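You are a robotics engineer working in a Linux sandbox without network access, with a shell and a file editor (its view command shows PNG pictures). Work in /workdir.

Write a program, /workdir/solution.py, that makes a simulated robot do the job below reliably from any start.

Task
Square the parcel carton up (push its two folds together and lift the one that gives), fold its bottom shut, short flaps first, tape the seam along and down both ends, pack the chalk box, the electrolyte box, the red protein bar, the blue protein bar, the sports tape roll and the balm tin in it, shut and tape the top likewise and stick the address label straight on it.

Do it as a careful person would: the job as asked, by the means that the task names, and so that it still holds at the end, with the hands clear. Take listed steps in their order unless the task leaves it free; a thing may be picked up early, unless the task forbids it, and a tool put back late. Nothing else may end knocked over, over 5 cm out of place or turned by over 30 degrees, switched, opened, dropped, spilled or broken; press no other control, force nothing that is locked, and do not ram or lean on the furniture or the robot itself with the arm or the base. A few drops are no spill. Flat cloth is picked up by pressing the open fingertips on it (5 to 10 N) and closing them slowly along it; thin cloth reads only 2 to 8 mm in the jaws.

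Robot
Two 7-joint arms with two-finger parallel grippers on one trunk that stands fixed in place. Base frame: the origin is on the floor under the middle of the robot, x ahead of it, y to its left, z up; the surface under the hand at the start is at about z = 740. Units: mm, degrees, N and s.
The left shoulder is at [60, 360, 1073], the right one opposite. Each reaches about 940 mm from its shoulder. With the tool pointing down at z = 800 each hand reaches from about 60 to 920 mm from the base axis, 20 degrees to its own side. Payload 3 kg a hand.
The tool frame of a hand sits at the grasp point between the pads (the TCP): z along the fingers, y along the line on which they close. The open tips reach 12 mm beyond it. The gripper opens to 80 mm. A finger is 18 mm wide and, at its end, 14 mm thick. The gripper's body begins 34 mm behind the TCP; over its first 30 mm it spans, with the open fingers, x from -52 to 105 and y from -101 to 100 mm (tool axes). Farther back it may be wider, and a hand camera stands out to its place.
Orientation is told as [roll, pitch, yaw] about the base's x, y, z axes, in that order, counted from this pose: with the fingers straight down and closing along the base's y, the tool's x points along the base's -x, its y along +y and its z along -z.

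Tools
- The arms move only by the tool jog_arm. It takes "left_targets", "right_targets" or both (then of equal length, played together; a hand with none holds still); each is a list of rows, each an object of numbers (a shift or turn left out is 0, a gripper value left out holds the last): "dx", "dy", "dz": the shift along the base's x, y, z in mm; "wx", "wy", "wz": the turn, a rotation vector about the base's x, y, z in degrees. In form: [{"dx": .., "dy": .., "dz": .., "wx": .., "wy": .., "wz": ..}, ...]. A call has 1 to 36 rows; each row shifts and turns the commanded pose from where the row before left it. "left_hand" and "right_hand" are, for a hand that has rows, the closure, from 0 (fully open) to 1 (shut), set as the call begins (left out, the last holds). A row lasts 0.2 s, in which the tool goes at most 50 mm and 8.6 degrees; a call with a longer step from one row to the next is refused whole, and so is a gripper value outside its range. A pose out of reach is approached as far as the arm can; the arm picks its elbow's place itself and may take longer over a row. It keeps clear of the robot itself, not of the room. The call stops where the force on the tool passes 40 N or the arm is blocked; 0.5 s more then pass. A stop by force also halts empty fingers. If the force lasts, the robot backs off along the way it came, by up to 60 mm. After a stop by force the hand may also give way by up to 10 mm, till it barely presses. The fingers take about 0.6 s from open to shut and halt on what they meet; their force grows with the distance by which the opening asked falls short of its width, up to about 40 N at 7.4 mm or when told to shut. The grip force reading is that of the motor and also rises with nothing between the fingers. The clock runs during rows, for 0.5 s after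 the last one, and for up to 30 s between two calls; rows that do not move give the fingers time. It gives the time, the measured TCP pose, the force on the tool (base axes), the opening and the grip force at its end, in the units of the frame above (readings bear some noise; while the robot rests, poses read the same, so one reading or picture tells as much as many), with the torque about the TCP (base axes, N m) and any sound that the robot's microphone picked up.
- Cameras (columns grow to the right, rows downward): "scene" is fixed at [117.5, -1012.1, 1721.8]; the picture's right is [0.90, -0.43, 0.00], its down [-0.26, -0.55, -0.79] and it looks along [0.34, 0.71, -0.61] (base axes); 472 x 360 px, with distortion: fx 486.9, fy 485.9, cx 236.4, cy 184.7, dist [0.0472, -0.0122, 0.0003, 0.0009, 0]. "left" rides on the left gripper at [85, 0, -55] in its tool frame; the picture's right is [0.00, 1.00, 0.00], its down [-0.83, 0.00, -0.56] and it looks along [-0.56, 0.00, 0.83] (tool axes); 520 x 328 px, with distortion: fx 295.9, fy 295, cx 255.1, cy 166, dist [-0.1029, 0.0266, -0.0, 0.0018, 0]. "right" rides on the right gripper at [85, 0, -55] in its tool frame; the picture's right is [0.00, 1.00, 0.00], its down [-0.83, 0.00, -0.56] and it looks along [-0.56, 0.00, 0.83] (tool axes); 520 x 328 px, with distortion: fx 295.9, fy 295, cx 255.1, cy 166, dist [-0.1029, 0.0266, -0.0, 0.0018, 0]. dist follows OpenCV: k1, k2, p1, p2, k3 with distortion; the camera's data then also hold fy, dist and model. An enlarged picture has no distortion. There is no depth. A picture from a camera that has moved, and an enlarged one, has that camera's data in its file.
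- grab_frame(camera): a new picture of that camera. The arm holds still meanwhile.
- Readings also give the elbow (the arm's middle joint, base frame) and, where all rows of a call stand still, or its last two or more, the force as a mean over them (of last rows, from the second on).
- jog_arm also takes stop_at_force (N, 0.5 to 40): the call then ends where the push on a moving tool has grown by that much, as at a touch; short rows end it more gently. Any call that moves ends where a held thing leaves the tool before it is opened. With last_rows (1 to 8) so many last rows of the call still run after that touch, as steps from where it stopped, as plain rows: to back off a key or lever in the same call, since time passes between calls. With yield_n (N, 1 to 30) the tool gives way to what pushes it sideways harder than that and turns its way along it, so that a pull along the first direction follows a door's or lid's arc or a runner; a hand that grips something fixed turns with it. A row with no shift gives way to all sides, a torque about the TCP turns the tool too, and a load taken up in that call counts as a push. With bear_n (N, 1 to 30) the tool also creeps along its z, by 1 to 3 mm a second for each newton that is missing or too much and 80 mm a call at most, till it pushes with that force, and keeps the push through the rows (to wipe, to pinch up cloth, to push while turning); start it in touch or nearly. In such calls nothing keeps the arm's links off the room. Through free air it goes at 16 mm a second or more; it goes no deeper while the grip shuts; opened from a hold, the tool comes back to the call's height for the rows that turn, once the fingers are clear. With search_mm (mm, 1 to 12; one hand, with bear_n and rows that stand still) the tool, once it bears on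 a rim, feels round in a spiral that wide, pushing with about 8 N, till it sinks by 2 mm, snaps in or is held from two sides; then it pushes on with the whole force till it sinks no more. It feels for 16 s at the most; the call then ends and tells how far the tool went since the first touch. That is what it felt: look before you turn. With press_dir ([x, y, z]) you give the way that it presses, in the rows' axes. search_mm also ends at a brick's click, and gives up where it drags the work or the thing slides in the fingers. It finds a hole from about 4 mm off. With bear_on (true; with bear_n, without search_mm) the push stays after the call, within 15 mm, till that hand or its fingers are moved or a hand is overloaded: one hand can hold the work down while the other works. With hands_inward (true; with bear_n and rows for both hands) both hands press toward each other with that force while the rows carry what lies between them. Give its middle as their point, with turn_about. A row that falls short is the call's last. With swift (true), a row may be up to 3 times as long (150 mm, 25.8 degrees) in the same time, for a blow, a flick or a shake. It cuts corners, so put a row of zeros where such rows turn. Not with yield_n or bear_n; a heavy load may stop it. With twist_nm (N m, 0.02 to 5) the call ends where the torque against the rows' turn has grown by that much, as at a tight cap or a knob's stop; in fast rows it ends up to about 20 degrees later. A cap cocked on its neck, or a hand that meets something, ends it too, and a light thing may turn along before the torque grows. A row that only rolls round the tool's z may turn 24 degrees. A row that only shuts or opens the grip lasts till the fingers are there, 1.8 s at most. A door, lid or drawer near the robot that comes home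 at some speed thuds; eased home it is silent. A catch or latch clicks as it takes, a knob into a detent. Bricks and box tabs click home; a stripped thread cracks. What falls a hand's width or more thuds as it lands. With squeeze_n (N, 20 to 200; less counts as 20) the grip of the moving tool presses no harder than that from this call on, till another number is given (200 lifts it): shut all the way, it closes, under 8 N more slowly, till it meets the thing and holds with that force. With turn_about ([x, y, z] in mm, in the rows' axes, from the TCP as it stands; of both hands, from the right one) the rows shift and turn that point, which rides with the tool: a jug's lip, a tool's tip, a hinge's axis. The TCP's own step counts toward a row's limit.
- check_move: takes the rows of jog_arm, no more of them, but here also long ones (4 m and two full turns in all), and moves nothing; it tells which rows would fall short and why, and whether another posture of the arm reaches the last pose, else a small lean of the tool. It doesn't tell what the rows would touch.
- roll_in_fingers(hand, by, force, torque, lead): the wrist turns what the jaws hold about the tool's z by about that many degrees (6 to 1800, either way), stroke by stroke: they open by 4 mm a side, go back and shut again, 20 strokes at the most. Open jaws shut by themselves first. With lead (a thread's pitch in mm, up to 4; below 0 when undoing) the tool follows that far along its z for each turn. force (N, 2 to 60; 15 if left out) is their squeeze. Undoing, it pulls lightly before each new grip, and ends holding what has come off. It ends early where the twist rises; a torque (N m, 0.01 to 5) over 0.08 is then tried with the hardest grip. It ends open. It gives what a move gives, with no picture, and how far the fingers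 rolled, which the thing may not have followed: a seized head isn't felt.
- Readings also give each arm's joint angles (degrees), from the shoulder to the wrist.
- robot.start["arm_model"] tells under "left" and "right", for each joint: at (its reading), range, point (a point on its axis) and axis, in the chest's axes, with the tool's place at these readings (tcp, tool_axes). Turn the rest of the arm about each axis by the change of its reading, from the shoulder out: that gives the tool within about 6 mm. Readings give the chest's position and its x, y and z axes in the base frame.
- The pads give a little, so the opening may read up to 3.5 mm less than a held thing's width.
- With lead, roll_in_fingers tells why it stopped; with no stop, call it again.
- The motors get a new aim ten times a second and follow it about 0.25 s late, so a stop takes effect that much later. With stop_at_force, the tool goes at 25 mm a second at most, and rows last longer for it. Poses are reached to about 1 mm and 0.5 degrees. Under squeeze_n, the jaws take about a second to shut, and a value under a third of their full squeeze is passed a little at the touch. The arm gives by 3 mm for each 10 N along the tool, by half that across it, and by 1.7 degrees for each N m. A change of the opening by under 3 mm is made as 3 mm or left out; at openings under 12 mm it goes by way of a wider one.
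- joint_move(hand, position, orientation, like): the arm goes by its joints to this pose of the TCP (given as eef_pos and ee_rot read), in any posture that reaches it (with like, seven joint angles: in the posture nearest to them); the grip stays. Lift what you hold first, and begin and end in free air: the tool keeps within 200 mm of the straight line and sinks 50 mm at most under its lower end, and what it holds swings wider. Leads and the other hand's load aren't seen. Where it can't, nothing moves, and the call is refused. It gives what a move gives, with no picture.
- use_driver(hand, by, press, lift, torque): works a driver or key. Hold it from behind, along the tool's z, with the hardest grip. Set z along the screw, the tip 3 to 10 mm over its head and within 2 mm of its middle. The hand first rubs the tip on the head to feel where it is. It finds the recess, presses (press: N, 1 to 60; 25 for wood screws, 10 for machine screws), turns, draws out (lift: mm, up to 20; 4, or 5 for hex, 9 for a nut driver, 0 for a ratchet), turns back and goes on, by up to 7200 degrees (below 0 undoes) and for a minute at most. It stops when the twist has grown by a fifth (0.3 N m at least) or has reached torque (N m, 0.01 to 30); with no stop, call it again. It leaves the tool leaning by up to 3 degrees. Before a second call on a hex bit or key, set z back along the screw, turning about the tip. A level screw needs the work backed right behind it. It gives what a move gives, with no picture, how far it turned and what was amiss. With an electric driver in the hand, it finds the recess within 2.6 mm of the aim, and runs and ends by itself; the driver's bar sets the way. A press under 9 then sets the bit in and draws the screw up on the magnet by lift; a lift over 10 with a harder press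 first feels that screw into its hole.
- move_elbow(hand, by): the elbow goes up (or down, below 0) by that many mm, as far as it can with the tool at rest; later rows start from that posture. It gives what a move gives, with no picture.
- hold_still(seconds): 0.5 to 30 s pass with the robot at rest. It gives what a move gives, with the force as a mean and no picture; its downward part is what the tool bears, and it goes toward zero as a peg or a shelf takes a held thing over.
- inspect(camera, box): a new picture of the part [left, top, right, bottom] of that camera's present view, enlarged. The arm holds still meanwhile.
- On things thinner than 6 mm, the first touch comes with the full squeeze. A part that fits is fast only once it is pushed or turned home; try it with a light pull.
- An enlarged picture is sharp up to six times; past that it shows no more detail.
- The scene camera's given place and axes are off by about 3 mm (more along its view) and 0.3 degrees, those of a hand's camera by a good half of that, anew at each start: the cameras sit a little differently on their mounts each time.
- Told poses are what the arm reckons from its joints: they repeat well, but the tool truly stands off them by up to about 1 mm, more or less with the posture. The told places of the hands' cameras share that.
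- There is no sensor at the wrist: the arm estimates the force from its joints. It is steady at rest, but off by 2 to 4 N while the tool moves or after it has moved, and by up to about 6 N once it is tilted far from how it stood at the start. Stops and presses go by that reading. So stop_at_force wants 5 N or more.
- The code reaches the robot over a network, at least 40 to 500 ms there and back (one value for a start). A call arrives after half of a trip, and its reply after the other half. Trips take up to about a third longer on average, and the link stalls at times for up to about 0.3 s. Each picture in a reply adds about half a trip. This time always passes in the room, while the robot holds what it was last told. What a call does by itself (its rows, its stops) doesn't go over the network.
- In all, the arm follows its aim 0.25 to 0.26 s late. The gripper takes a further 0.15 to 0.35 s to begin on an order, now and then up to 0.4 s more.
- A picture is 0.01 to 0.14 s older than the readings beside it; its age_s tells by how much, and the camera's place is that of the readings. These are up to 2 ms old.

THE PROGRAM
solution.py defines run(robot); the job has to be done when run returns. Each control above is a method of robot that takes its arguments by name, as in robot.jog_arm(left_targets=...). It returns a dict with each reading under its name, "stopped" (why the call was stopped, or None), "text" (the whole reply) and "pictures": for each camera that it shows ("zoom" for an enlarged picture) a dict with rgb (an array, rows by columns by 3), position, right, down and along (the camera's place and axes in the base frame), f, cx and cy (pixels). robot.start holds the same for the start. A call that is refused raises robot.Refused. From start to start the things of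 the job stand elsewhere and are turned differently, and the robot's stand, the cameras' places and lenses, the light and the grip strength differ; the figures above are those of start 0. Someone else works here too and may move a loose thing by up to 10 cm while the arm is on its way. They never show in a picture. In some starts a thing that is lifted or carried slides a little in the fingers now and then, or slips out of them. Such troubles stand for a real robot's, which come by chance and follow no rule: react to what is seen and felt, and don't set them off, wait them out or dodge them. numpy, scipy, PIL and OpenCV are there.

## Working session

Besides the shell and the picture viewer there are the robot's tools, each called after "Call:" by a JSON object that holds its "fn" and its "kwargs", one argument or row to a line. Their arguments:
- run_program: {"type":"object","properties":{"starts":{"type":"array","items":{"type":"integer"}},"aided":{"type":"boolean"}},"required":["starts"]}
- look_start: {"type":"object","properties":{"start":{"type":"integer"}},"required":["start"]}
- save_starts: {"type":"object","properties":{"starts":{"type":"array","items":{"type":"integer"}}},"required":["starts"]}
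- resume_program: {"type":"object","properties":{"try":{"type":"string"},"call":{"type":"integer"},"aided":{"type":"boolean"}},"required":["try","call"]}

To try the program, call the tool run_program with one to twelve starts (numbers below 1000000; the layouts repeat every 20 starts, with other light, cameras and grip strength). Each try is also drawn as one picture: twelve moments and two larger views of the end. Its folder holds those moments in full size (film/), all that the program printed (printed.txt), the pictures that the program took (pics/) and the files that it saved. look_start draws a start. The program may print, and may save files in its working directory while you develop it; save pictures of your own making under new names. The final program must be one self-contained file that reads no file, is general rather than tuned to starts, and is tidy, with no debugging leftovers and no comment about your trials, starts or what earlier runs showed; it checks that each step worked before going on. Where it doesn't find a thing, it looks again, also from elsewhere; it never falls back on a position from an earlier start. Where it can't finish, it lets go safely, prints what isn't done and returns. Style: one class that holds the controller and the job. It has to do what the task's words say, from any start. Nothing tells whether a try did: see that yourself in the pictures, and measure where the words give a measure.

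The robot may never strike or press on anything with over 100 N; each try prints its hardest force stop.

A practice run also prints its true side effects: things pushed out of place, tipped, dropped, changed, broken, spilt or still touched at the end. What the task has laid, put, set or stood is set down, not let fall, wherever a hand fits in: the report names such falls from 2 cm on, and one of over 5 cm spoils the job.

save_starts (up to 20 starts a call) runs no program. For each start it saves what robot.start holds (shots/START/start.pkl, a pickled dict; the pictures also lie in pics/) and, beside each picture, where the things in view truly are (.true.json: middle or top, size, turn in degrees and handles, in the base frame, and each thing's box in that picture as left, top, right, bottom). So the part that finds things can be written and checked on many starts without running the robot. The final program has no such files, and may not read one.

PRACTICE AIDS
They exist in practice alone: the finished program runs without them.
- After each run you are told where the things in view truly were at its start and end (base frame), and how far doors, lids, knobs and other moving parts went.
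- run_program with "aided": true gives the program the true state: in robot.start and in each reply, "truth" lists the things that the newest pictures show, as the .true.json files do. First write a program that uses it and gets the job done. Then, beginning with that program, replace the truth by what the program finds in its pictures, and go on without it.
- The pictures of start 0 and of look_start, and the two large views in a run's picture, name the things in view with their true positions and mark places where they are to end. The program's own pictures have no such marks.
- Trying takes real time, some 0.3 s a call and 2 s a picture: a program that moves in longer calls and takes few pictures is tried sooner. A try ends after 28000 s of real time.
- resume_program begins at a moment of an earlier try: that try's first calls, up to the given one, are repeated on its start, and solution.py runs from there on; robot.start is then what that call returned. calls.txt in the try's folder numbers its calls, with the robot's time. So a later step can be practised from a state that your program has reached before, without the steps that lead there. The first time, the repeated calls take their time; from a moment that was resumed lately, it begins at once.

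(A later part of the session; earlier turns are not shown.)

Call:
{"fn": "run_program", "kwargs": {
  "starts": [247,251,229,239,187,191],
  "aided": true
}}

```text
start 247: the program ran to its end; ended at 1295 s after 690 calls; force stops 0; side effects: none; picture: runs/117_start247/film.png
truly, at the start (base frame, mm): parcel carton middle [456.0, 113.0, 742.0], turned -87.0 degrees; chalk box middle [623.0, 224.0, 757.0], turned 122.0 degrees; parcel carton inside top [411.0, 110.0, 828.0], turned -87.0 degrees; electrolyte box middle [390.0, 329.0, 753.0], turned 46.0 degrees; red protein bar middle [302.0, 433.0, 749.0], turned 143.0 degrees; blue protein bar middle [395.0, 511.0, 749.0], turned -84.0 degrees; sports tape roll middle [633.0, 379.0, 752.0], turned -94.0 degrees; balm tin middle [520.0, 412.0, 751.0], turned -19.0 degrees; address label middle [458.0, -406.0, 815.0], turned -94.0 degrees; leaflet middle [785.0, 82.0, 873.0], turned -89.0 degrees; parcel carton back top flap middle [558.0, -52.0, 752.0], turned to 0.0 degrees (shut 90.0, open 0.0); parcel carton front top flap middle [549.0, 118.0, 742.0], turned to 0.0 degrees (shut 90.0, open 0.0); parcel carton left top flap middle [544.0, 152.0, 749.0], turned to 0.0 degrees (shut 90.0, open 0.0); parcel carton back wall middle [465.0, -57.0, 752.0], turned to 178.0 degrees (shut 90.0, open 0.0); parcel carton left wall middle [454.0, 148.0, 749.0], turned to 2.0 degrees (shut 90.0, open 0.0); parcel carton right wall middle [467.0, -92.0, 745.0], turned to 2.0 degrees (shut 90.0, open 0.0)
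truly, at the end (base frame, mm): parcel carton middle [568.0, 46.0, 792.0], turned -63.0 degrees; address label middle [450.0, -12.0, 845.0], turned 27.0 degrees; parcel carton left top flap middle [455.0, 77.0, 839.0], turned to 89.9 degrees (shut 90.0, open 0.0)
truly, parts that move: parcel carton back top flap turns from 90 (shut) to 0 (open) degrees: 0 at the start, -2.1 to 90.3 on the way, 90.2 at the end; parcel carton front top flap turns from 90 (shut) to 0 (open) degrees: 0 at the start, -1.9 to 90.3 on the way, 90.2 at the end; parcel carton left top flap turns from 90 (shut) to 0 (open) degrees: 0 at the start, 0 to 120.4 on the way, 89.9 at the end; parcel carton back wall turns from 90 (shut) to 0 (open) degrees: 178 at the start, 47.2 to 178 on the way, 90.1 at the end; parcel carton left wall turns from 90 (shut) to 0 (open) degrees: 2 at the start, 2 to 89.9 on the way, 89.9 at the end; parcel carton right wall turns from 90 (shut) to 0 (open) degrees: 2 at the start, 2 to 132.8 on the way, 89.9 at the end; parcel carton right top flap turns from 90 (shut) to 0 (open) degrees: -0 at the start, -0 to 120.4 on the way, 89.9 at the end; parcel carton right bottom flap turns from 90 (shut) to 0 (open) degrees: -0 at the start, -0 to 120.2 on the way, 89.7 at the end
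The parcel is packed, taped and labelled.

start 251: the program ran to its end; ended at 1345 s after 691 calls; force stops 0; side effects: none; picture: runs/117_start251/film.png
truly, at the start (base frame, mm): parcel carton middle [492.0, -54.0, 742.0], turned -77.0 degrees; chalk box middle [648.0, 121.0, 757.0], turned -161.0 degrees; parcel carton inside top [449.0, -64.0, 828.0], turned -77.0 degrees; electrolyte box middle [674.0, 250.0, 753.0], turned 44.0 degrees; red protein bar middle [470.0, 219.0, 749.0], turned 99.0 degrees; blue protein bar middle [731.0, 18.0, 749.0], turned -64.0 degrees; balm tin middle [555.0, 301.0, 751.0], turned 106.0 degrees; address label middle [570.0, -622.0, 815.0], turned -68.0 degrees; parcel carton back top flap middle [622.0, -198.0, 752.0], turned to 0.0 degrees (shut 90.0, open 0.0); parcel carton back wall middle [531.0, -219.0, 752.0], turned to 178.0 degrees (shut 90.0, open 0.0); red tape gun middle [513.0, -440.0, 769.0], turned 0.0 degrees; parcel carton back bottom flap middle [439.0, -240.0, 752.0], turned to 0.0 degrees (shut 90.0, open 0.0); leaflet middle [904.0, -72.0, 873.0], turned -86.0 degrees; parcel carton front top flap middle [583.0, -32.0, 742.0], turned to 0.0 degrees (shut 90.0, open 0.0); parcel carton left top flap middle [572.0, 1.0, 749.0], turned to 0.0 degrees (shut 90.0, open 0.0); parcel carton left wall middle [484.0, -19.0, 749.0], turned to 2.0 degrees (shut 90.0, open 0.0)
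truly, at the end (base frame, mm): parcel carton middle [616.0, -1.0, 792.0], turned -63.0 degrees; address label middle [499.0, -57.0, 845.0], turned 27.0 degrees
truly, parts that move: parcel carton back top flap turns from 90 (shut) to 0 (open) degrees: 0 at the start, -2.4 to 90.3 on the way, 90.2 at the end; parcel carton back wall turns from 90 (shut) to 0 (open) degrees: 178 at the start, 47.8 to 178 on the way, 90.1 at the end; parcel carton back bottom flap turns from 90 (shut) to 0 (open) degrees: 0 at the start, -2.4 to 90.3 on the way, 90 at the end; parcel carton front top flap turns from 90 (shut) to 0 (open) degrees: 0 at the start, -1.1 to 90.3 on the way, 90.2 at the end; parcel carton left top flap turns from 90 (shut) to 0 (open) degrees: 0 at the start, 0 to 119.6 on the way, 90 at the end; parcel carton left wall turns from 90 (shut) to 0 (open) degrees: 2 at the start, 2 to 132.2 on the way, 89.9 at the end; parcel carton left bottom flap turns from 90 (shut) to 0 (open) degrees: 0 at the start, -0.6 to 120.4 on the way, 89.7 at the end; parcel carton front bottom flap turns from 90 (shut) to 0 (open) degrees: 0 at the start, -2 to 90.3 on the way, 90 at the end
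The parcel is packed, taped and labelled.

start 229: the program ran to its end; ended at 1554 s after 726 calls; force stops 0; side effects: none; picture: runs/117_start229/film.png
truly, at the start (base frame, mm): parcel carton middle [438.0, 115.0, 742.0], turned -90.0 degrees; chalk box middle [640.0, 169.0, 757.0], turned 108.0 degrees; parcel carton inside top [393.0, 115.0, 828.0], turned -90.0 degrees; electrolyte box middle [589.0, 455.0, 753.0], turned 145.0 degrees; red protein bar middle [308.0, 375.0, 749.0], turned 122.0 degrees; blue protein bar middle [417.0, 302.0, 749.0], turned -99.0 degrees; sports tape roll middle [390.0, 461.0, 752.0], turned 96.0 degrees; balm tin middle [529.0, 316.0, 751.0], turned -11.0 degrees; leaflet middle [807.0, 25.0, 873.0], turned -90.0 degrees; parcel carton back top flap middle [532.0, -55.0, 752.0], turned to 0.0 degrees (shut 90.0, open 0.0); parcel carton front top flap middle [532.0, 115.0, 742.0], turned to 0.0 degrees (shut 90.0, open 0.0); parcel carton left top flap middle [528.0, 150.0, 749.0], turned to 0.0 degrees (shut 90.0, open 0.0); parcel carton back wall middle [438.0, -55.0, 752.0], turned to 178.0 degrees (shut 90.0, open 0.0); parcel carton left wall middle [438.0, 150.0, 749.0], turned to 2.0 degrees (shut 90.0, open 0.0); red tape gun middle [437.0, -256.0, 769.0], turned 2.0 degrees; parcel carton left bottom flap middle [348.0, 150.0, 749.0], turned to 0.0 degrees (shut 90.0, open 0.0)
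truly, at the end (base frame, mm): parcel carton middle [569.0, 28.0, 792.0], turned -61.0 degrees; address label middle [457.0, -32.0, 845.0], turned 29.0 degrees
truly, parts that move: parcel carton back top flap turns from 90 (shut) to 0 (open) degrees: 0 at the start, -2.3 to 90.3 on the way, 90.2 at the end; parcel carton front top flap turns from 90 (shut) to 0 (open) degrees: 0 at the start, -1.9 to 90.3 on the way, 90.2 at the end; parcel carton left top flap turns from 90 (shut) to 0 (open) degrees: 0 at the start, 0 to 120.5 on the way, 89.9 at the end; parcel carton back wall turns from 90 (shut) to 0 (open) degrees: 178 at the start, 47.8 to 178 on the way, 90.1 at the end; parcel carton left wall turns from 90 (shut) to 0 (open) degrees: 2 at the start, 2 to 132.2 on the way, 89.9 at the end; parcel carton left bottom flap turns from 90 (shut) to 0 (open) degrees: 0 at the start, -0.1 to 120.6 on the way, 89.7 at the end; parcel carton right top flap turns from 90 (shut) to 0 (open) degrees: -0 at the start, -0 to 120.1 on the way, 89.9 at the end; parcel carton right wall turns from 90 (shut) to 0 (open) degrees: 2 at the start, 2 to 132.2 on the way, 89.9 at the end
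The parcel is packed, taped and labelled.

start 239: the program ran to its end; ended at 558 s after 249 calls; force stops 0; side effects: none; picture: runs/117_start239/film.png
truly, at the start (base frame, mm): parcel carton middle [531.0, 112.0, 742.0], turned -79.0 degrees; chalk box middle [748.0, 205.0, 757.0], turned -147.0 degrees; parcel carton inside top [487.0, 103.0, 828.0], turned -79.0 degrees; electrolyte box middle [423.0, 409.0, 753.0], turned 93.0 degrees; red protein bar middle [402.0, 268.0, 749.0], turned -124.0 degrees; blue protein bar middle [639.0, 383.0, 749.0], turned -178.0 degrees; sports tape roll middle [336.0, 393.0, 752.0], turned -133.0 degrees; balm tin middle [533.0, 442.0, 751.0], turned 87.0 degrees; address label middle [656.0, -490.0, 815.0], turned -85.0 degrees; parcel carton back bottom flap middle [473.0, -73.0, 752.0], turned to 0.0 degrees (shut 90.0, open 0.0); parcel carton back wall middle [565.0, -54.0, 752.0], turned to 178.0 degrees (shut 90.0, open 0.0); parcel carton right bottom flap middle [484.0, -107.0, 745.0], turned to -0.0 degrees (shut 90.0, open 0.0); parcel carton right wall middle [572.0, -89.0, 745.0], turned to 2.0 degrees (shut 90.0, open 0.0); parcel carton front bottom flap middle [439.0, 94.0, 742.0], turned to 0.0 degrees (shut 90.0, open 0.0); parcel carton back top flap middle [657.0, -36.0, 752.0], turned to 0.0 degrees (shut 90.0, open 0.0); parcel carton left bottom flap middle [436.0, 129.0, 749.0], turned to 0.0 degrees (shut 90.0, open 0.0)
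truly, at the end (base frame, mm): parcel carton middle [409.0, -67.0, 876.0], turned -63.0 degrees; chalk box middle [748.0, 205.0, 757.0], turned -147.0 degrees; parcel carton inside top [486.0, -27.0, 921.0], turned -63.0 degrees; electrolyte box middle [423.0, 409.0, 753.0], turned 93.0 degrees; blue protein bar middle [639.0, 383.0, 749.0], turned -178.0 degrees; sports tape roll middle [336.0, 393.0, 752.0], turned -133.0 degrees; balm tin middle [533.0, 442.0, 751.0], turned 87.0 degrees; address label middle [656.0, -490.0, 815.0], turned -85.0 degrees; parcel carton left bottom flap middle [450.0, 43.0, 925.0], turned to 87.6 degrees (shut 90.0, open 0.0); parcel carton front bottom flap middle [439.0, -51.0, 953.0], turned to 53.0 degrees (shut 90.0, open 0.0); parcel carton left wall middle [431.0, 81.0, 876.0], turned to 89.8 degrees (shut 90.0, open 0.0); parcel carton right bottom flap middle [522.0, -97.0, 925.0], turned to 87.6 degrees (shut 90.0, open 0.0); parcel carton back bottom flap middle [533.0, -4.0, 953.0], turned to 53.0 degrees (shut 90.0, open 0.0); parcel carton right wall middle [542.0, -136.0, 876.0], turned to 89.8 degrees (shut 90.0, open 0.0)
truly, parts that move: parcel carton back bottom flap turns from 90 (shut) to 0 (open) degrees: 0 at the start, -2.2 to 90.3 on the way, 53 at the end; parcel carton back wall turns from 90 (shut) to 0 (open) degrees: 178 at the start, 47.3 to 178 on the way, 90.2 at the end; parcel carton right bottom flap turns from 90 (shut) to 0 (open) degrees: -0 at the start, -0.3 to 120.4 on the way, 87.6 at the end; parcel carton right wall turns from 90 (shut) to 0 (open) degrees: 2 at the start, 2 to 132.7 on the way, 89.8 at the end; parcel carton front bottom flap turns from 90 (shut) to 0 (open) degrees: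 0 at the start, -2.1 to 90.3 on the way, 53 at the end; parcel carton back top flap turns from 90 (shut) to 0 (open) degrees: 0 at the start, 0 to 1.5 on the way, 1.5 at the end; parcel carton left bottom flap turns from 90 (shut) to 0 (open) degrees: 0 at the start, -0.1 to 120.2 on the way, 87.6 at the end; parcel carton left wall turns from 90 (shut) to 0 (open) degrees: 2 at the start, 2 to 132.7 on the way, 89.8 at the end
Trouble in trying to tape the bottom: the tape gun has turned in the fingers
The right hand does not get clear: stopped (right hand): the held thing left the tool; the commanded pose is now the measured one
Trouble in trying to tape the bottom: the hand has no room at the tape gun
Trouble in trying to tape the bottom: the hand has no room at the tape gun
Trouble in trying to tape the bottom: the hand has no room at the tape gun
Trouble in trying to tape the bottom: the hand has no room at the tape gun
Trouble in trying to tape the bottom: the hand has no room at the tape gun
Not done: tape the bottom, keep the room free, turn the carton over, pack the chalk box, pack the electrolyte box, pack the red protein bar, pack the blue protein bar, pack the sports tape roll, pack the balm tin, fold the top shut, tape the top, take the label, stick the label on, put the tape gun back.

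start 187: the program ran to its end; ended at 1516 s after 844 calls; force stops 0; side effects: none; picture: runs/117_start187/film.png
truly, at the start (base frame, mm): parcel carton middle [456.0, 113.0, 742.0], turned -87.0 degrees; chalk box middle [623.0, 224.0, 757.0], turned 122.0 degrees; parcel carton inside top [411.0, 110.0, 828.0], turned -87.0 degrees; electrolyte box middle [390.0, 329.0, 753.0], turned 46.0 degrees; red protein bar middle [302.0, 433.0, 749.0], turned 143.0 degrees; blue protein bar middle [395.0, 511.0, 749.0], turned -84.0 degrees; sports tape roll middle [633.0, 379.0, 752.0], turned -94.0 degrees; balm tin middle [520.0, 412.0, 751.0], turned -19.0 degrees; address label middle [458.0, -406.0, 815.0], turned -94.0 degrees; parcel carton back top flap middle [558.0, -52.0, 752.0], turned to 0.0 degrees (shut 90.0, open 0.0); parcel carton back wall middle [465.0, -57.0, 752.0], turned to 178.0 degrees (shut 90.0, open 0.0); parcel carton front top flap middle [549.0, 118.0, 742.0], turned to 0.0 degrees (shut 90.0, open 0.0); parcel carton left top flap middle [544.0, 153.0, 749.0], turned to 0.0 degrees (shut 90.0, open 0.0); parcel carton left wall middle [454.0, 148.0, 749.0], turned to 2.0 degrees (shut 90.0, open 0.0); parcel carton back bottom flap middle [371.0, -62.0, 752.0], turned to 0.0 degrees (shut 90.0, open 0.0); parcel carton front bottom flap middle [362.0, 108.0, 742.0], turned to 0.0 degrees (shut 90.0, open 0.0)
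truly, at the end (base frame, mm): parcel carton middle [574.0, 47.0, 792.0], turned -63.0 degrees; address label middle [456.0, -11.0, 845.0], turned 27.0 degrees; red tape gun middle [476.0, -223.0, 769.0], turned -1.0 degrees; parcel carton right wall middle [553.0, -101.0, 792.0], turned to 89.9 degrees (shut 90.0, open 0.0); parcel carton right top flap middle [534.0, -63.0, 839.0], turned to 89.9 degrees (shut 90.0, open 0.0); parcel carton back top flap middle [459.0, -13.0, 843.0], turned to 90.2 degrees (shut 90.0, open 0.0); parcel carton back wall middle [420.0, -33.0, 792.0], turned to 90.1 degrees (shut 90.0, open 0.0); label feeder middle [484.0, -407.0, 777.0], turned -94.0 degrees; parcel carton front top flap middle [536.0, 27.0, 843.0], turned to 90.2 degrees (shut 90.0, open 0.0); parcel carton left top flap middle [461.0, 77.0, 839.0], turned to 89.9 degrees (shut 90.0, open 0.0); parcel carton left wall middle [441.0, 115.0, 792.0], turned to 89.9 degrees (shut 90.0, open 0.0); leaflet middle [785.0, 82.0, 873.0], turned -89.0 degrees
truly, parts that move: parcel carton back top flap turns from 90 (shut) to 0 (open) degrees: 0 at the start, -2.4 to 90.3 on the way, 90.2 at the end; parcel carton back wall turns from 90 (shut) to 0 (open) degrees: 178 at the start, 47.3 to 178 on the way, 90.1 at the end; parcel carton front top flap turns from 90 (shut) to 0 (open) degrees: 0 at the start, -2 to 90.3 on the way, 90.2 at the end; parcel carton left top flap turns from 90 (shut) to 0 (open) degrees: 0 at the start, 0 to 119.9 on the way, 89.9 at the end; parcel carton left wall turns from 90 (shut) to 0 (open) degrees: 2 at the start, 2 to 132.7 on the way, 89.9 at the end; parcel carton back bottom flap turns from 90 (shut) to 0 (open) degrees: 0 at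 the start, -2.1 to 90.3 on the way, 90 at the end; parcel carton front bottom flap turns from 90 (shut) to 0 (open) degrees: 0 at the start, -1.7 to 90.3 on the way, 90 at the end; parcel carton right wall turns from 90 (shut) to 0 (open) degrees: 2 at the start, 2 to 132.7 on the way, 89.9 at the end
Trouble in trying to pack the electrolyte box: stopped in row 5 (left hand): the held thing left the tool; the commanded pose is now the measured one
Trouble in trying to pack the electrolyte box: stopped (left hand): the held thing left the tool; the commanded pose is now the measured one
Trouble in trying to pack the electrolyte box: stopped in row 5 (left hand): the held thing left the tool; the commanded pose is now the measured one
Trouble in trying to tape the top: stopped in row 3 (right hand): the held thing left the tool; the commanded pose is now the measured one
The parcel is packed, taped and labelled.

start 191: the program ran to its end; ended at 1253 s after 692 calls; force stops 0; side effects: none; picture: runs/117_start191/film.png
truly, at the start (base frame, mm): chalk box middle [649.0, 121.0, 757.0], turned -161.0 degrees; parcel carton inside top [449.0, -64.0, 828.0], turned -77.0 degrees; electrolyte box middle [674.0, 249.0, 753.0], turned 44.0 degrees; red protein bar middle [470.0, 218.0, 749.0], turned 99.0 degrees; blue protein bar middle [731.0, 18.0, 749.0], turned -64.0 degrees; sports tape roll middle [417.0, 349.0, 752.0], turned -122.0 degrees; balm tin middle [555.0, 301.0, 751.0], turned 106.0 degrees; address label middle [570.0, -622.0, 815.0], turned -68.0 degrees; parcel carton back top flap middle [622.0, -198.0, 752.0], turned to 0.0 degrees (shut 90.0, open 0.0); parcel carton back wall middle [531.0, -219.0, 752.0], turned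 to 178.0 degrees (shut 90.0, open 0.0); parcel carton left top flap middle [572.0, 1.0, 749.0], turned to 0.0 degrees (shut 90.0, open 0.0); red tape gun middle [513.0, -440.0, 769.0], turned 0.0 degrees; parcel carton right bottom flap middle [451.0, -274.0, 745.0], turned to -0.0 degrees (shut 90.0, open 0.0); parcel carton back bottom flap middle [439.0, -241.0, 752.0], turned to 0.0 degrees (shut 90.0, open 0.0); parcel carton front top flap middle [583.0, -32.0, 742.0], turned to 0.0 degrees (shut 90.0, open 0.0); parcel carton left wall middle [484.0, -20.0, 749.0], turned to 2.0 degrees (shut 90.0, open 0.0)
truly, at the end (base frame, mm): parcel carton middle [619.0, 2.0, 792.0], turned -62.0 degrees; address label middle [504.0, -59.0, 845.0], turned 28.0 degrees
truly, parts that move: parcel carton back top flap turns from 90 (shut) to 0 (open) degrees: 0 at the start, -1.6 to 90.3 on the way, 90.2 at the end; parcel carton back wall turns from 90 (shut) to 0 (open) degrees: 178 at the start, 47 to 178 on the way, 90.1 at the end; parcel carton left top flap turns from 90 (shut) to 0 (open) degrees: 0 at the start, 0 to 120.4 on the way, 89.9 at the end; parcel carton right bottom flap turns from 90 (shut) to 0 (open) degrees: -0 at the start, -0 to 120.5 on the way, 89.7 at the end; parcel carton back bottom flap turns from 90 (shut) to 0 (open) degrees: 0 at the start, -1.9 to 90.3 on the way, 90 at the end; parcel carton front top flap turns from 90 (shut) to 0 (open) degrees: 0 at the start, -1.7 to 90.3 on the way, 90.2 at the end; parcel carton left wall turns from 90 (shut) to 0 (open) degrees: 2 at the start, 2 to 133 on the way, 89.9 at the end; parcel carton left bottom flap turns from 90 (shut) to 0 (open) degrees: 0 at the start, 0 to 120.1 on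 the way, 89.7 at the end
The parcel is packed, taped and labelled.
```

```bash
cd /workdir; for s in 247 251 229 187 191; do grep -E "^[0-9]+ (label|lowered|press|let|out|end q)" runs/117_start$s/log.txt | sed -E 's/#.* L / L /' | awk '{if($2=="end") printf "%s %s %s %s %s %s %s\n",$3,$4,$5,$6,$7,$8,$9; else if ($2=="label") printf "%s %s | ",$3,$4; else printf "%s %s | ",$2,$8}'; done; grep -n "== tape the bottom" runs/117_start239/log.txt; sed -n '/== tape the bottom/,$p' runs/117_start239/log.txt | head -70 | cut -c1-200; grep -E "see (tape|label|leaf)|site|spot|aside" runs/117_start239/log.txt | head | cut -c1-140
```

```text
pressed [0,0,-3] | 1 20 | lowered [1,2,3] | press [2,3,1] | let [1,2,1] | out [1,3,1] | q0.98 s 3.4 far -46.4 turn -0.1
1 -20 | lowered [0,-1,0] | press [1,-2,-1] | let [0,-2,-1] | out [0,-1,1] | q0.96 s 3.3 far -44.5 turn -0.0
pressed [1,1,-3] | -1 0 | lowered [-1,0,5] | press [0,0,4] | let [0,0,4] | out [-1,1,2] | q0.97 s 2.8 far -41.3 turn 0.0
pressed [-3,1,-5] | 1 20 | lowered [0,-2,0] | press [0,0,-3] | let [1,0,-3] | out [-1,0,-4] | q0.98 s 4.1 far -47.9 turn -0.4
pressed [-4,-1,14] | 1 -20 | lowered [-2,-2,0] | press [0,1,0] | let [0,0,0] | out [-2,0,0] | q0.98 s 1.7 far -45.5 turn -0.4
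42:== tape the bottom step 5 #160 t386
== tape the bottom step 5 #160 t386
43   see SHUT189 q0.99 [491, -37, 116] err 0.5 -2.1 -1.3 
44   see tape gun q0.99 [546, -325, -3] err -0.3 1.5 0.7 
45   see tape gun q0.98 [546, -325, -3] err -0.2 1.0 0.8 
46 lifted #176 t417  L [1,-1,14] o64.8 m26 R [-1,-2,-6] o21.9 g23 m13
47 inhand 0.96 [ -0.2   0.  -47.5] true [-8. -0. -7.] [-95. -18.  25.] #182 t429 [413, -74, 876] -63.0 90  L [0,0,15] o64.8 m26 R [-1,0,-6] o21.9 m33
TROUBLE seal:1493 tape:1667 Trouble('the tape gun has turned in the fingers')
48 trouble #183 t429 [413, -74, 876] -63.0 90  L [0,0,15] o64.8 m26 R [-1,0,-6] o21.9 m33
     left [451, 43, 943] [45, -1, -2, 148, 43, 12, -61]
     right [599, -258, 1163] [-93, 66, 103, 138, -107, 19, 60]
   STOPPED #185 joint_move stopped (right hand): the held thing left the tool; the commanded pose is now the measured one
      forms 0.45 0.00 0.90 0.50 ([427.0, -198.0, 789.0], -45.0, 90)
49   see tape gun q0.90 [434, -192, 319] err 7.3 6.2 4.0 
TROUBLE seal:1490 recover:1038 Trouble('the hand has no room at the tape gun')
50 trouble #200 t468 [409, -67, 876] -63.0 90 fbf=53 kbf=53 L [1,-2,-2] o79.8 m36 R [-1,-1,-1] o80.0 m54
     left [380, 271, 1232] [15, -46, -4, 138, 9, 81, -59]
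     right [431, -317, 1148] [14, -14, -8, 120, 1, 103, 7]
      forms 0.43 0.00 0.95 0.63 ([427.0, -198.0, 789.0], -45.0, 90)
51   see tape gun q0.95 [428, -200, 315] err 0.6 -1.8 -0.4 
TROUBLE seal:1490 recover:1038 Trouble('the hand has no room at the tape gun')
52 trouble #211 t487 [409, -67, 876] -63.0 90 fbf=53 kbf=53 L [-1,-2,-1] o79.8 m36 R [0,-1,0] o80.0 m60
     left [381, 271, 1232] [15, -46, -4, 138, 9, 81, -59]
     right [438, -192, 1149] [22, -8, -3, 114, 9, 101, 19]
      forms 0.44 0.00 0.95 0.62 ([427.0, -198.0, 789.0], -45.0, 90)
53   see tape gun q0.95 [429, -199, 315] err 1.8 -0.7 0.2 
TROUBLE seal:1490 recover:1038 Trouble('the hand has no room at the tape gun')
54 trouble #222 t507 [409, -67, 876] -63.0 90 fbf=53 kbf=53 L [-2,-1,-2] o79.8 m36 R [1,-2,0] o80.0 m58
     left [380, 271, 1231] [15, -46, -4, 138, 9, 81, -59]
     right [431, -200, 1149] [22, -10, -3, 116, 9, 101, 18]
      forms 0.44 0.00 0.94 0.63 ([427.0, -198.0, 789.0], -45.0, 90)
55   see tape gun q0.94 [429, -198, 315] err 2.5 -0.4 0.4 
TROUBLE seal:1490 recover:1038 Trouble('the hand has no room at the tape gun')
56 trouble #233 t527 [409, -67, 876] -63.0 90 fbf=53 kbf=53 L [-2,-2,-1] o79.8 m37 R [1,-1,0] o80.0 m58
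     left [381, 271, 1232] [15, -45, -4, 137, 9, 81, -59]
     right [433, -199, 1149] [22, -9, -4, 116, 9, 101, 18]
      forms 0.44 0.00 0.95 0.62 ([427.0, -198.0, 789.0], -45.0, 90)
57   see tape gun q0.95 [429, -198, -45] err 2.2 -0.4 0.4 
TROUBLE seal:1490 recover:1038 Trouble('the hand has no room at the tape gun')
58 trouble #244 t547 [409, -67, 876] -63.0 90 fbf=53 kbf=53 L [-1,-2,-1] o79.8 m36 R [0,-1,1] o80.0 m58
     left [380, 271, 1232] [15, -46, -4, 138, 9, 81, -59]
     right [433, -198, 1149] [22, -9, -4, 115, 9, 101, 19]
end t557 cpu 24
3   see tape gun q0.97 [546, -326, -4]  
4   see leaflet q0.99 [839, -104, -2]  
5   see label q0.99 [655, -490, 5] err -1.3 -0.2 -0.2 
12 site [490. -30.] room 21 reach 1 #10 t13  L [0,-1,-2] o80.0 m36 R [1,0,-1] o80.0 m58
44   see tape gun q0.99 [546, -325, -3] err -0.3 1.5 0.7 
45   see tape gun q0.98 [546, -325, -3] err -0.2 1.0 0.8 
49   see tape gun q0.90 [434, -192, 319] err 7.3 6.2 4.0 
51   see tape gun q0.95 [428, -200, 315] err 0.6 -1.8 -0.4 
53   see tape gun q0.95 [429, -199, 315] err 1.8 -0.7 0.2 
55   see tape gun q0.94 [429, -198, 315] err 2.5 -0.4 0.4 
```

View /workdir/runs/117_start239/film.png

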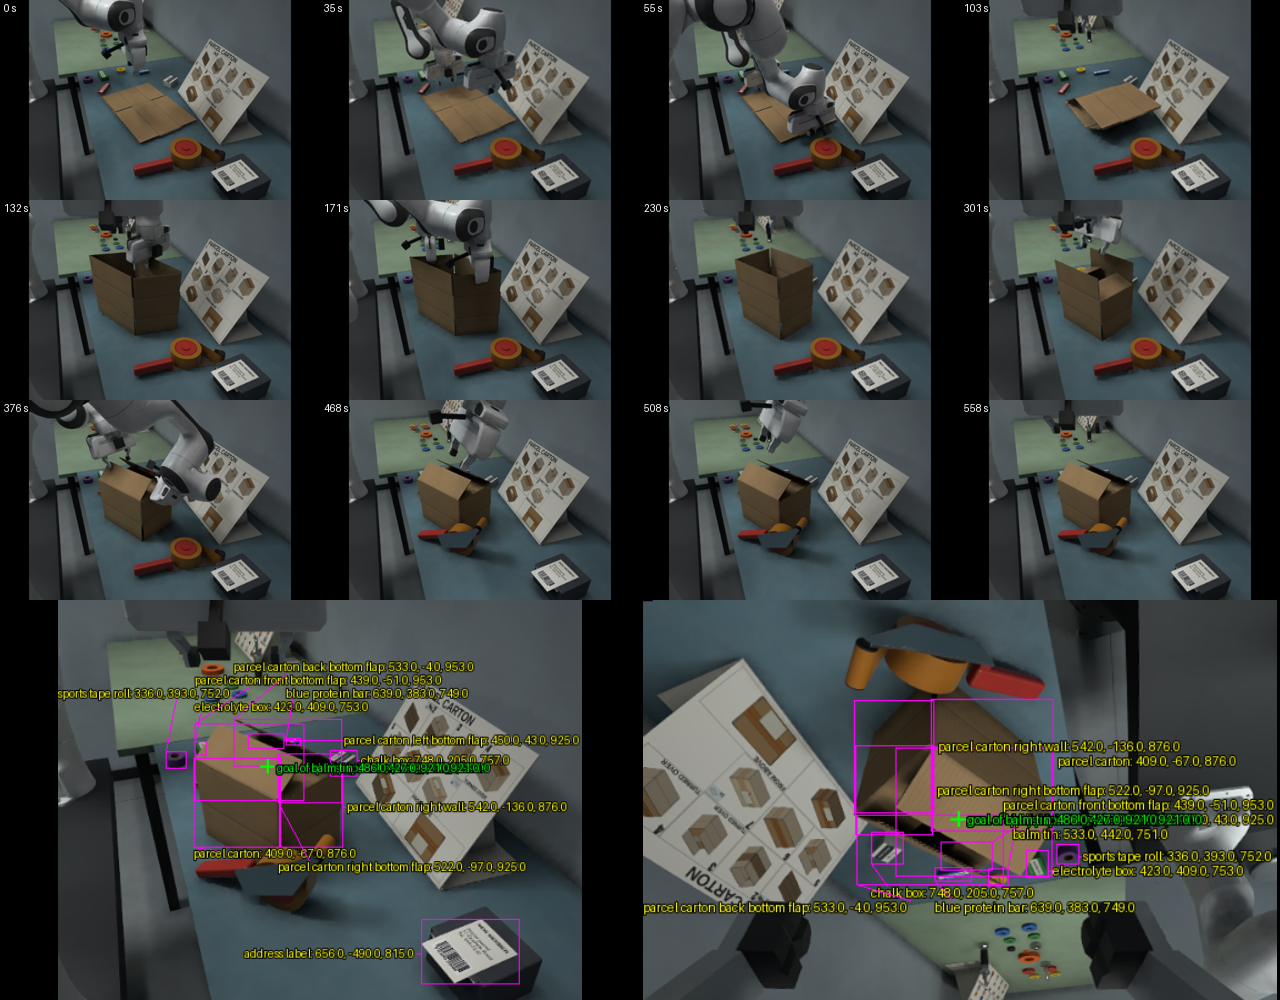

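```bash
cd /workdir && sed -n 408,606p src/d_job.py; sed -n 863,1016p src/d_job.py
```

```text
    # ---- after a fall ----

    def recover(self, name):
        """Finds a thing that has slipped out of a hand and, if it has landed badly, lays it right."""
        if self.things[name].shape is not THINGS[name].shape:
            self.fallen.add(name)
        for _ in range(5):
            if name in self.fallen:
                hand = self.hand_for(name)
                self.set_jaws(hand, 80)
                self.find(name, hand)
            if self.things[name].shape not in (THINGS[name].shape, OVERTURNED.shape):
                if not (self.make_way(name) or self.move_gun_off(name)):
                    self.topple(self.hand_for(name), name)
            elif name == "tape gun" and self.gun_access(self.poses[name]) < -4:
                self.free_gun()
            elif self.things[name] is OVERTURNED:
                self.flip_gun()
            else:
                return
            self.fallen.add(name)
        raise Trouble(f"the {name} does not come to lie the right way")

    def hand_for(self, name):
        """The hand that is to handle a thing."""
        if name not in ITEMS:
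            return "right"
        self.pack_with(reaching_hand(self.poses[name]) if name in self.poses else "left")
        return self.packing

    def pack_with(self, hand):
        if hand != self.packing:
            self.park(self.packing)
        self.packing = hand

    def topple(self, hand, name):
        """Pinches a thing that stands on its edge by its top, and tilts it as far as the table lets the hand go."""
        def way(side, camera_behind):
            foot = centre + along * ahead + across * side * half + Z * 4
            arc = [(foot + turn @ (Z * (height + 2) - across * side * half), turn @ lean(along, 0, camera_behind))
                   for turn in (rot(along, side * angle) for angle in range(0, 71, 2))]
            arc = [pose for pose in arc if (pose[0] + hull(2 * half) @ pose[1].T)[:, 2].min() > TABLE + 2.5]
            return [self.raised(hand, arc[0], 130), shifted(arc[0], -Z * 4), *arc[::-4][::-1],
                    shifted(arc[-1], -40 * arc[-1][1][:, 2])]

        def merit(how):
            landing = placed(np.vstack(thing.shape()) * (1, 1, 0.1), self.poses[name]) + across * how[0] * height
            right_way = 8 * how[0] * ((thing is NOSE_DOWN) - (thing is ON_EDGE or thing is TIN_ON_RIM))
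            return (min(20, self.plan(hand, way(*how))[0]) + min(10, self.hand_room(hand, way(*how)[-2], 60, name))
                    + min(10, self.room(landing, name).min(), (landing[:, :2] - self.corners[0]).min()) + right_way)

        thing = self.things[name]
        ahead, _, _, half, _, height, _ = thing.bodies[0]
        self.set_jaws(hand, 2 * half + 30)
        for centre, along, across in self.sightings(name, hand):
            poses = way(*max([(side, behind) for side in (1, -1) for behind in (True, False)], key=merit))
            if self.hand_room(hand, poses[1], 2 * half + 30, name) < -12:
                if name in ITEMS and self.rake(name, -60):
                    return
                raise Trouble(f"the hand has no room at the {name}")
            self.swing(hand, poses)
        self.move(**{hand: shifted(poses[1], Z * 30)}, stop_at_force=14)
        self.move(**{hand: poses[1]}, step=8, stop_at_force=14)
        if self.set_jaws(hand, 0, 7, squeeze_n=20) < 10:
            seat = self.poses[name]
            self.move(**{hand: poses[0]}, jaws={hand: 2 * half + 30})
            self.find(name, hand)
            if self.is_at(name, seat):      # so it does not stand on its edge after all
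                self.things[name] = THINGS[name]
            raise Trouble(f"the {name} is not in the fingers")
        self.trace("pinched")
        self.move(**{hand: poses[2:-1]}, step=10, turn=4, stop_at_force=20, may_stop=True)
        self.trace("tilted")
        self.set_jaws(hand, self.opening(hand) + 18, squeeze_n=200)
        self.move(**{hand: poses[-1]}, step=5)
        self.nudge(hand, Z * 60)
        self.trace("toppled")

    def gun_access(self, pose):
        """The room that the right hand has at the gun's handle, among the other things and within the arm's reach."""
        room, grip = self.gun_grip(pose)
        if self.things["tape gun"] is OVERTURNED:
            grip = by_the_end(pose, True)
            room = min(6, self.hand_room("right", grip, 60, "tape gun"))
        reach = np.linalg.norm((grip[0] - 210 * grip[1][:, 2] - self.arms["right"].points[0])[:2])
        return min(room, (reach - 240) / 3, (700 - reach) / 3)

    def free_gun(self, bonus=lambda pose: 0):
        """Presses on the gun over its roll and slides it to where the hand can take it; bonus() favours poses."""
        def merit(shift):
            points = placed(GUN_HULL * (1, side, 1), pose) + np.linspace(0.4, 1, 4)[:, None, None] * shift
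            return (self.gun_access(pose + shift) + bonus(pose + shift) - 0.03 * np.linalg.norm(shift)
                    + min(10, self.room(points, "tape gun").min(), (points[-1, :12, :2] - self.corners[0]).min()))

        def ease(press):
            way = [press, shifted(press, shift)]
            return (min(15, self.plan("right", way)[0], *[self.hand_room("right", at, 10, "tape gun") for at in way])
                    - 30 * press[1][2, 2])

        pose, side = self.poses["tape gun"], -1 if self.things["tape gun"] is OVERTURNED else 1
        shift = max((level(a) * d for a in range(0, 360, 20) for d in range(30, 301, 30)), key=merit)
        spot = placed((35, 3 + 5 * side, 58), pose)
        presses = [touching(spot, Z, lean(level(a), tilt)) for a in range(0, 360, 30) for tilt in (0, 25)]
        self.set_jaws("right", 10)
        self.drag("right", "tape gun", max(presses, key=ease), shift)

    def flip_gun(self):
        """Lifts the overturned gun by the end of its handle, so that it hangs, and lays it down on its other side."""
        def way(behind, sense):
            pose, seat = self.poses["tape gun"], self.gun_seat
            grip = by_the_end(pose, behind)
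            foot, u = placed((153, -17.5, 0), seat), level(seat[2])
            arc = [(foot - u * 288 * cos(a) + Z * (288 * sin(a) + 29 * cos(a) + max(0, a - 70)),
                    lean(u, 25, not behind)) for a in range(90, -1, -15)]
            halfway = level(pose[2] + (seat[2] - pose[2] + 180) % 360 / 2 - 180 * sense)
            hanging = [self.raised("right", grip, 350), shifted(arc[0], Z * 70)]
            return [grip, shifted(grip, Z * 45), hanging[0],
                    ((hanging[0][0] + hanging[1][0]) / 2, lean(halfway, 0, behind)), hanging[1], *arc]

        def grasp():
            how[:] = max([(behind, sense) for behind in (True, False) for sense in (0, 1)],
                         key=lambda choice: self.plan("right", way(*choice))[0])
            return way(*how)

        how = []
        self.set_jaws("right", 60)
        self.move(right=self.approach("right", "tape gun", grasp), step=10, stop_at_force=14)
        if not 15 < self.set_jaws("right", 0, 7, squeeze_n=20) < 28:
            raise Trouble("the tape gun is not in the fingers")
        self.fallen.add("tape gun")
        self.move(right=way(*how)[1:3], step=15)
        self.trace("hangs")
        self.move(right=way(*how)[3:6], step=20, turn=5)
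        self.trace("turned")
        self.move(right=way(*how)[6:-2], step=12)
        self.move(right=way(*how)[-2:], step=6, stop_at_force=15, may_stop=True)
        self.trace("laid")
        self.poses["tape gun"] = self.gun_seat
        self.set_jaws("right", 60, squeeze_n=200)
        self.nudge("right", Z * 60)

    # ---- making room ----

    def choose_site(self):
        """Picks the place for the carton that suits the arms best and has the least in its way."""
        sites = np.array([(x, y, TABLE) for x in range(440, 620, 5) for y in range(-130, 100, 5)])
        room = self.room(sites[:, None] + WORK_ROOM @ rot(Z, SEAM).T, "carton", "tape gun", *ITEMS).min(1)
        loose = sum(np.interp(leeway(name, self.poses[name], sites), [-1, 0, 12], [-weight, -3, 0])
                    for name, weight in {"tape gun": 16, **dict.fromkeys(ITEMS, 8)}.items())
        x, y = sites.T[:2]
        reach = np.min([x - 475, y + 45, 0.35 * (x - 520) - 18 - y, 600 - x - 0.5 * y, x - self.corners[0, 0] - 140], 0)
        score = (4 * room.clip(None, 4) + room.clip(None, 15) + loose + 4 * reach.clip(None, 0)
                 - 0.002 * ((sites - BEST_SITE) ** 2).sum(1))
        self.site = sites[np.argmax(score)]
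        self.trace("site %s room %d reach %d" % (self.site[:2], room[np.argmax(score)], reach[np.argmax(score)]))

    def make_room(self):
        for name in ("tape gun", *ITEMS):
            self.set_aside(name)

    def set_aside(self, name):
        """Moves a thing, if it lies in the way of the work."""
        self.recover(name)
        if leeway(name, self.poses[name], self.site[None])[0] < 0:
            if name in ITEMS:
                self.pick(name)
            else:
                self.take_gun()
            self.put_aside(self.packing if name in ITEMS else "right")
            self.trace("aside %s %s" % (name, self.poses[name].round()))

    def put_aside(self, hand):
        self.put_back(hand, self.free_spot(hand))

    def free_spot(self, hand):
        """The best pose for the thing that a hand carries: on the table, out of the way and within easy reach."""
        load, base = self.loads[hand], self.arms[hand].points[0]
        outline = (self.outline(hand) @ load.grip[1].T + load.grip[0] - (*load.seat[:2], TABLE)) @ rot(Z, load.seat[2])

        def merit(spot):
            points = placed(outline, spot)
            own = points[-len(load.points):, :2]
            room = min(self.room(points).min(), leeway(load.name, spot, self.site[None])[0],
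                       (own - self.corners[0]).min() + 15, (self.corners[1] - own).min(), 35)
            reach = np.linalg.norm((points[0] - base)[:2])
            return room + 3 * min(room, 10) - 0.001 * (reach - 500) ** 2 - 0.05 * abs(spot[2] - load.seat[2])

        def ease(spot):
            grip = moved(load.grip, load.seat, spot)
            return merit(spot) + 2 * min(15, self.plan(hand, [self.raised(hand, grip, 140), grip])[0])

        spots = [vec(x, base[1] + y, load.seat[2] + turn) for x in range(340, 860, 20) for y in range(-240, 241, 20)
                 for turn in ((0,) if load.name in ITEMS else (-60, -30, 0, 30))]
        best = max(sorted(spots, key=merit)[-12:], key=ease)
        self.trace("spot %.0f %.0f" % (merit(best), ease(best) - merit(best)), None)
        return best

    # ---- erecting the carton ----

    def press_shut(self, top):
        self.move(left=self.astride(top, 0), step=6, jaws=dict(left=66))
        self.move(left=self.astride(top, -7), step=3)
        self.expect(SHUT[top])

    # ---- taping ----

    def seal(self, top):
        """Tapes the seam, puts the gun down and checks the strip."""
        if not self.taped:
            self.recover("tape gun")
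            self.hold_shut(top)
            self.take_gun()
            self.tape(top)
            self.taped = True
            self.put_gun_away(top)
        self.taped = False
        self.check_tape(top)

    def hold_shut(self, top):
        """Sees that the left hand holds both long flaps down, with the carton at the site."""
        for _ in range(4):
            if not self.is_held(top):
                self.back_off("left")
                self.expect(HALF_OPEN[top], 60, 60)
                self.watch()
                self.set_jaws("left", 80)
                self.swing("left", [self.astride(top, 130), self.astride(top, 0)])
                self.move(left=self.astride(top, 60), step=15)
                self.press_shut(top)
                self.trace("again")
            centre, s, far = self.place("carton")
            self.swing("right", [viewpoint(centre + Z * top * 0.7, unit(s + far * 0.6), 35, 380)])
            self.find("carton", "left", "right")
            if self.is_held(top):
                if self.is_at_site():
                    return
                self.reseat(top)
        raise Trouble("it does not come to stand shut at the site")

    def is_held(self, top):
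        _, s, far = self.place("carton")
        off = self.pose("left")[0] - self.astride(top, 0)[0]
        return abs(off @ far) < 10 and abs(off @ s) < 15 and off[2] < 10

    def reseat(self, top):
        """Slides the shut carton back to the site under the fingertips of both hands."""
        self.set_aside("tape gun")
        pose, goal = self.poses["carton"], vec(*self.site[:2], SEAM)
        touch = touching(placed((-85, 0, top), pose), Z, lean(level(pose[2]), 8))
        self.set_jaws("right", 66)
        self.bear_on("right", touch, moved(touch, pose, goal))
        self.move(**{h: [moved(self.aim[h], pose, at) for at in np.linspace(pose, goal, 8)] for h in HANDS}, step=5)
        self.poses["carton"] = goal
        self.trace("reseated")
        self.nudge("right", Z * 80, step=10)

    def put_gun_away(self, top):
        """Lays the gun down: where it belongs, if it is not in the way there or if the top is taped."""
        load = self.loads["right"]
        aside = top == ON_LEGS and leeway("tape gun", self.gun_home, self.site[None])[0] < 0
        seat = self.free_spot("right") if aside else self.gun_home
        self.swing("right", [self.raised("right", moved(load.grip, load.seat, seat), h) for h in (200, 45, 0)])
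        if top == UPRIGHT:
            self.clear_gun_home()
        self.park("left")
        self.put_back("right", seat)
        if not aside:
            self.gun_home = None

    def clear_gun_home(self):
        """Slides the taped carton to the left, if it stands where the gun belongs."""
        shifts = np.outer(range(0, 130, 10), Y)
        for wanted in (5, 0, 0, 0):
            room = leeway("tape gun", self.gun_home, self.place("carton")[0] + shifts, self.poses["carton"][2],
                          OUTLINE, SHUT[UPRIGHT])
            if room[0] >= wanted:
                return
            self.drag_carton(85, UPRIGHT, shifts[np.argmax(room.clip(None, 15))])
            self.park("left")
            self.find("carton", "left")
        raise Trouble("the carton stays in the gun's way")

    def return_gun(self):
        if self.gun_home is not None:
            self.take_gun()
            self.put_gun_away(UPRIGHT)

    def check_tape(self, top):
        """Sees that the carton stays shut, with tape all along its seam and 50 mm down both ends."""
        centre, s, _ = self.place("carton")
        for hand, inward in zip(HANDS, (-s, s)):
            self.swing(hand, [viewpoint(centre + Z * top, inward, 50, 480)], PARK_POSTURE)
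        views = [self.look(h) for h in HANDS]
        if not self.sight("carton", views):
            raise Trouble("the flaps do not stay shut")
        stations = np.array([(123, top - down) for down in range(50, 0, -10)] + [(a, top) for a in range(112, -1, -8)])
        contrast = [taped(view, stations * (side, 1), self.poses["carton"]) for view, side in zip(views, (1, -1))]
        self.trace("tape " + " | ".join(" ".join("%.0f" % (100 * x) for x in c) for c in contrast))
        if np.min(contrast) < 0.15:
            raise Trouble("the strip is not whole")

    def gun_grip(self, pose):
        """The room that the hand has at the gun in a pose, and its grip, which may be off the handle's middle."""
        grips = [(placed(GUN_GRIP + Y * off, pose), rot(Z, pose[2]) @ GUN_TOOL) for off in (0, 8, -8, 16, -16, 23, -23)]
        rooms = [min(6, self.hand_room("right", grip, 80, "tape gun")) for grip in grips]
        return max(rooms), grips[np.argmax(rooms)]

    def take_gun(self):
        """Lifts the tape gun by its handle, which comes to rest against the hand."""
        def off_middle(grip):
            return (grip[0] - placed(GUN_GRIP, self.poses["tape gun"])) * (1, 1, 0)

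        def grasp():
            grip = self.gun_grip(self.poses["tape gun"])[1]
            self.set_jaws("right", min(80, 50 + 2 * np.linalg.norm(off_middle(grip))), 2)
            return [grip]

        self.recover("tape gun")
        grip = self.approach("right", "tape gun", grasp)
        self.move(right=grip, step=10, stop_at_force=14)
        self.set_jaws("right", 0, 6, squeeze_n=200)
        self.gun_seat = self.poses["tape gun"] = self.poses["tape gun"] + off_middle(grip)
        if self.gun_home is None:
            self.gun_home = self.gun_seat
        self.lift("right", "tape gun", grip, GUN_HULL, 22)
        self.trace("lifted", None)

    def roller_in_hand(self):
        """Where the gun's roller is, in the tool's axes; a look at the gun tells if it has slid in the fingers."""
        if not self.holds("right"):
            raise Trouble("the tape gun is not in the fingers")
        load = self.loads["right"]
        quality, seat = fit([carried(self.look("right"), self.pose("right"), load.grip)], HELD_GUN, vec(*load.seat, 0))
        slid = vec((seat[:3] - load.seat) @ level(load.seat[2]), 0, -seat[3])
        self.trace("inhand %.2f %s" % (quality, slid.round(1)), "right")
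        if quality > 0.85 and abs(seat[3]) > 8:
            raise Trouble("the tape gun has turned in the fingers")
        return (GUN_ROLLER - GUN_GRIP + slid * (quality > 0.85)) @ GUN_TOOL

    def draw_gun(self, stroke):
        """Takes the gun through poses; after a jolt, the left hand bears on anew and the stroke goes on."""
        why = self.move(right=stroke, may_stop=True)
        if not why:
            return
        if "force" not in why:
            raise Trouble(why)
        if self.last["left_wrist_force"][2] < 7:
            hold, self.aim["left"] = self.aim["left"], self.pose("left")
            self.move(left=hold, step=3)
        nearest = np.argmin([np.linalg.norm(place - self.aim["right"][0]) for place, _ in stroke])
        self.trace("jolt", None)
        self.move(right=stroke[nearest:], step=10, turn=3)
```

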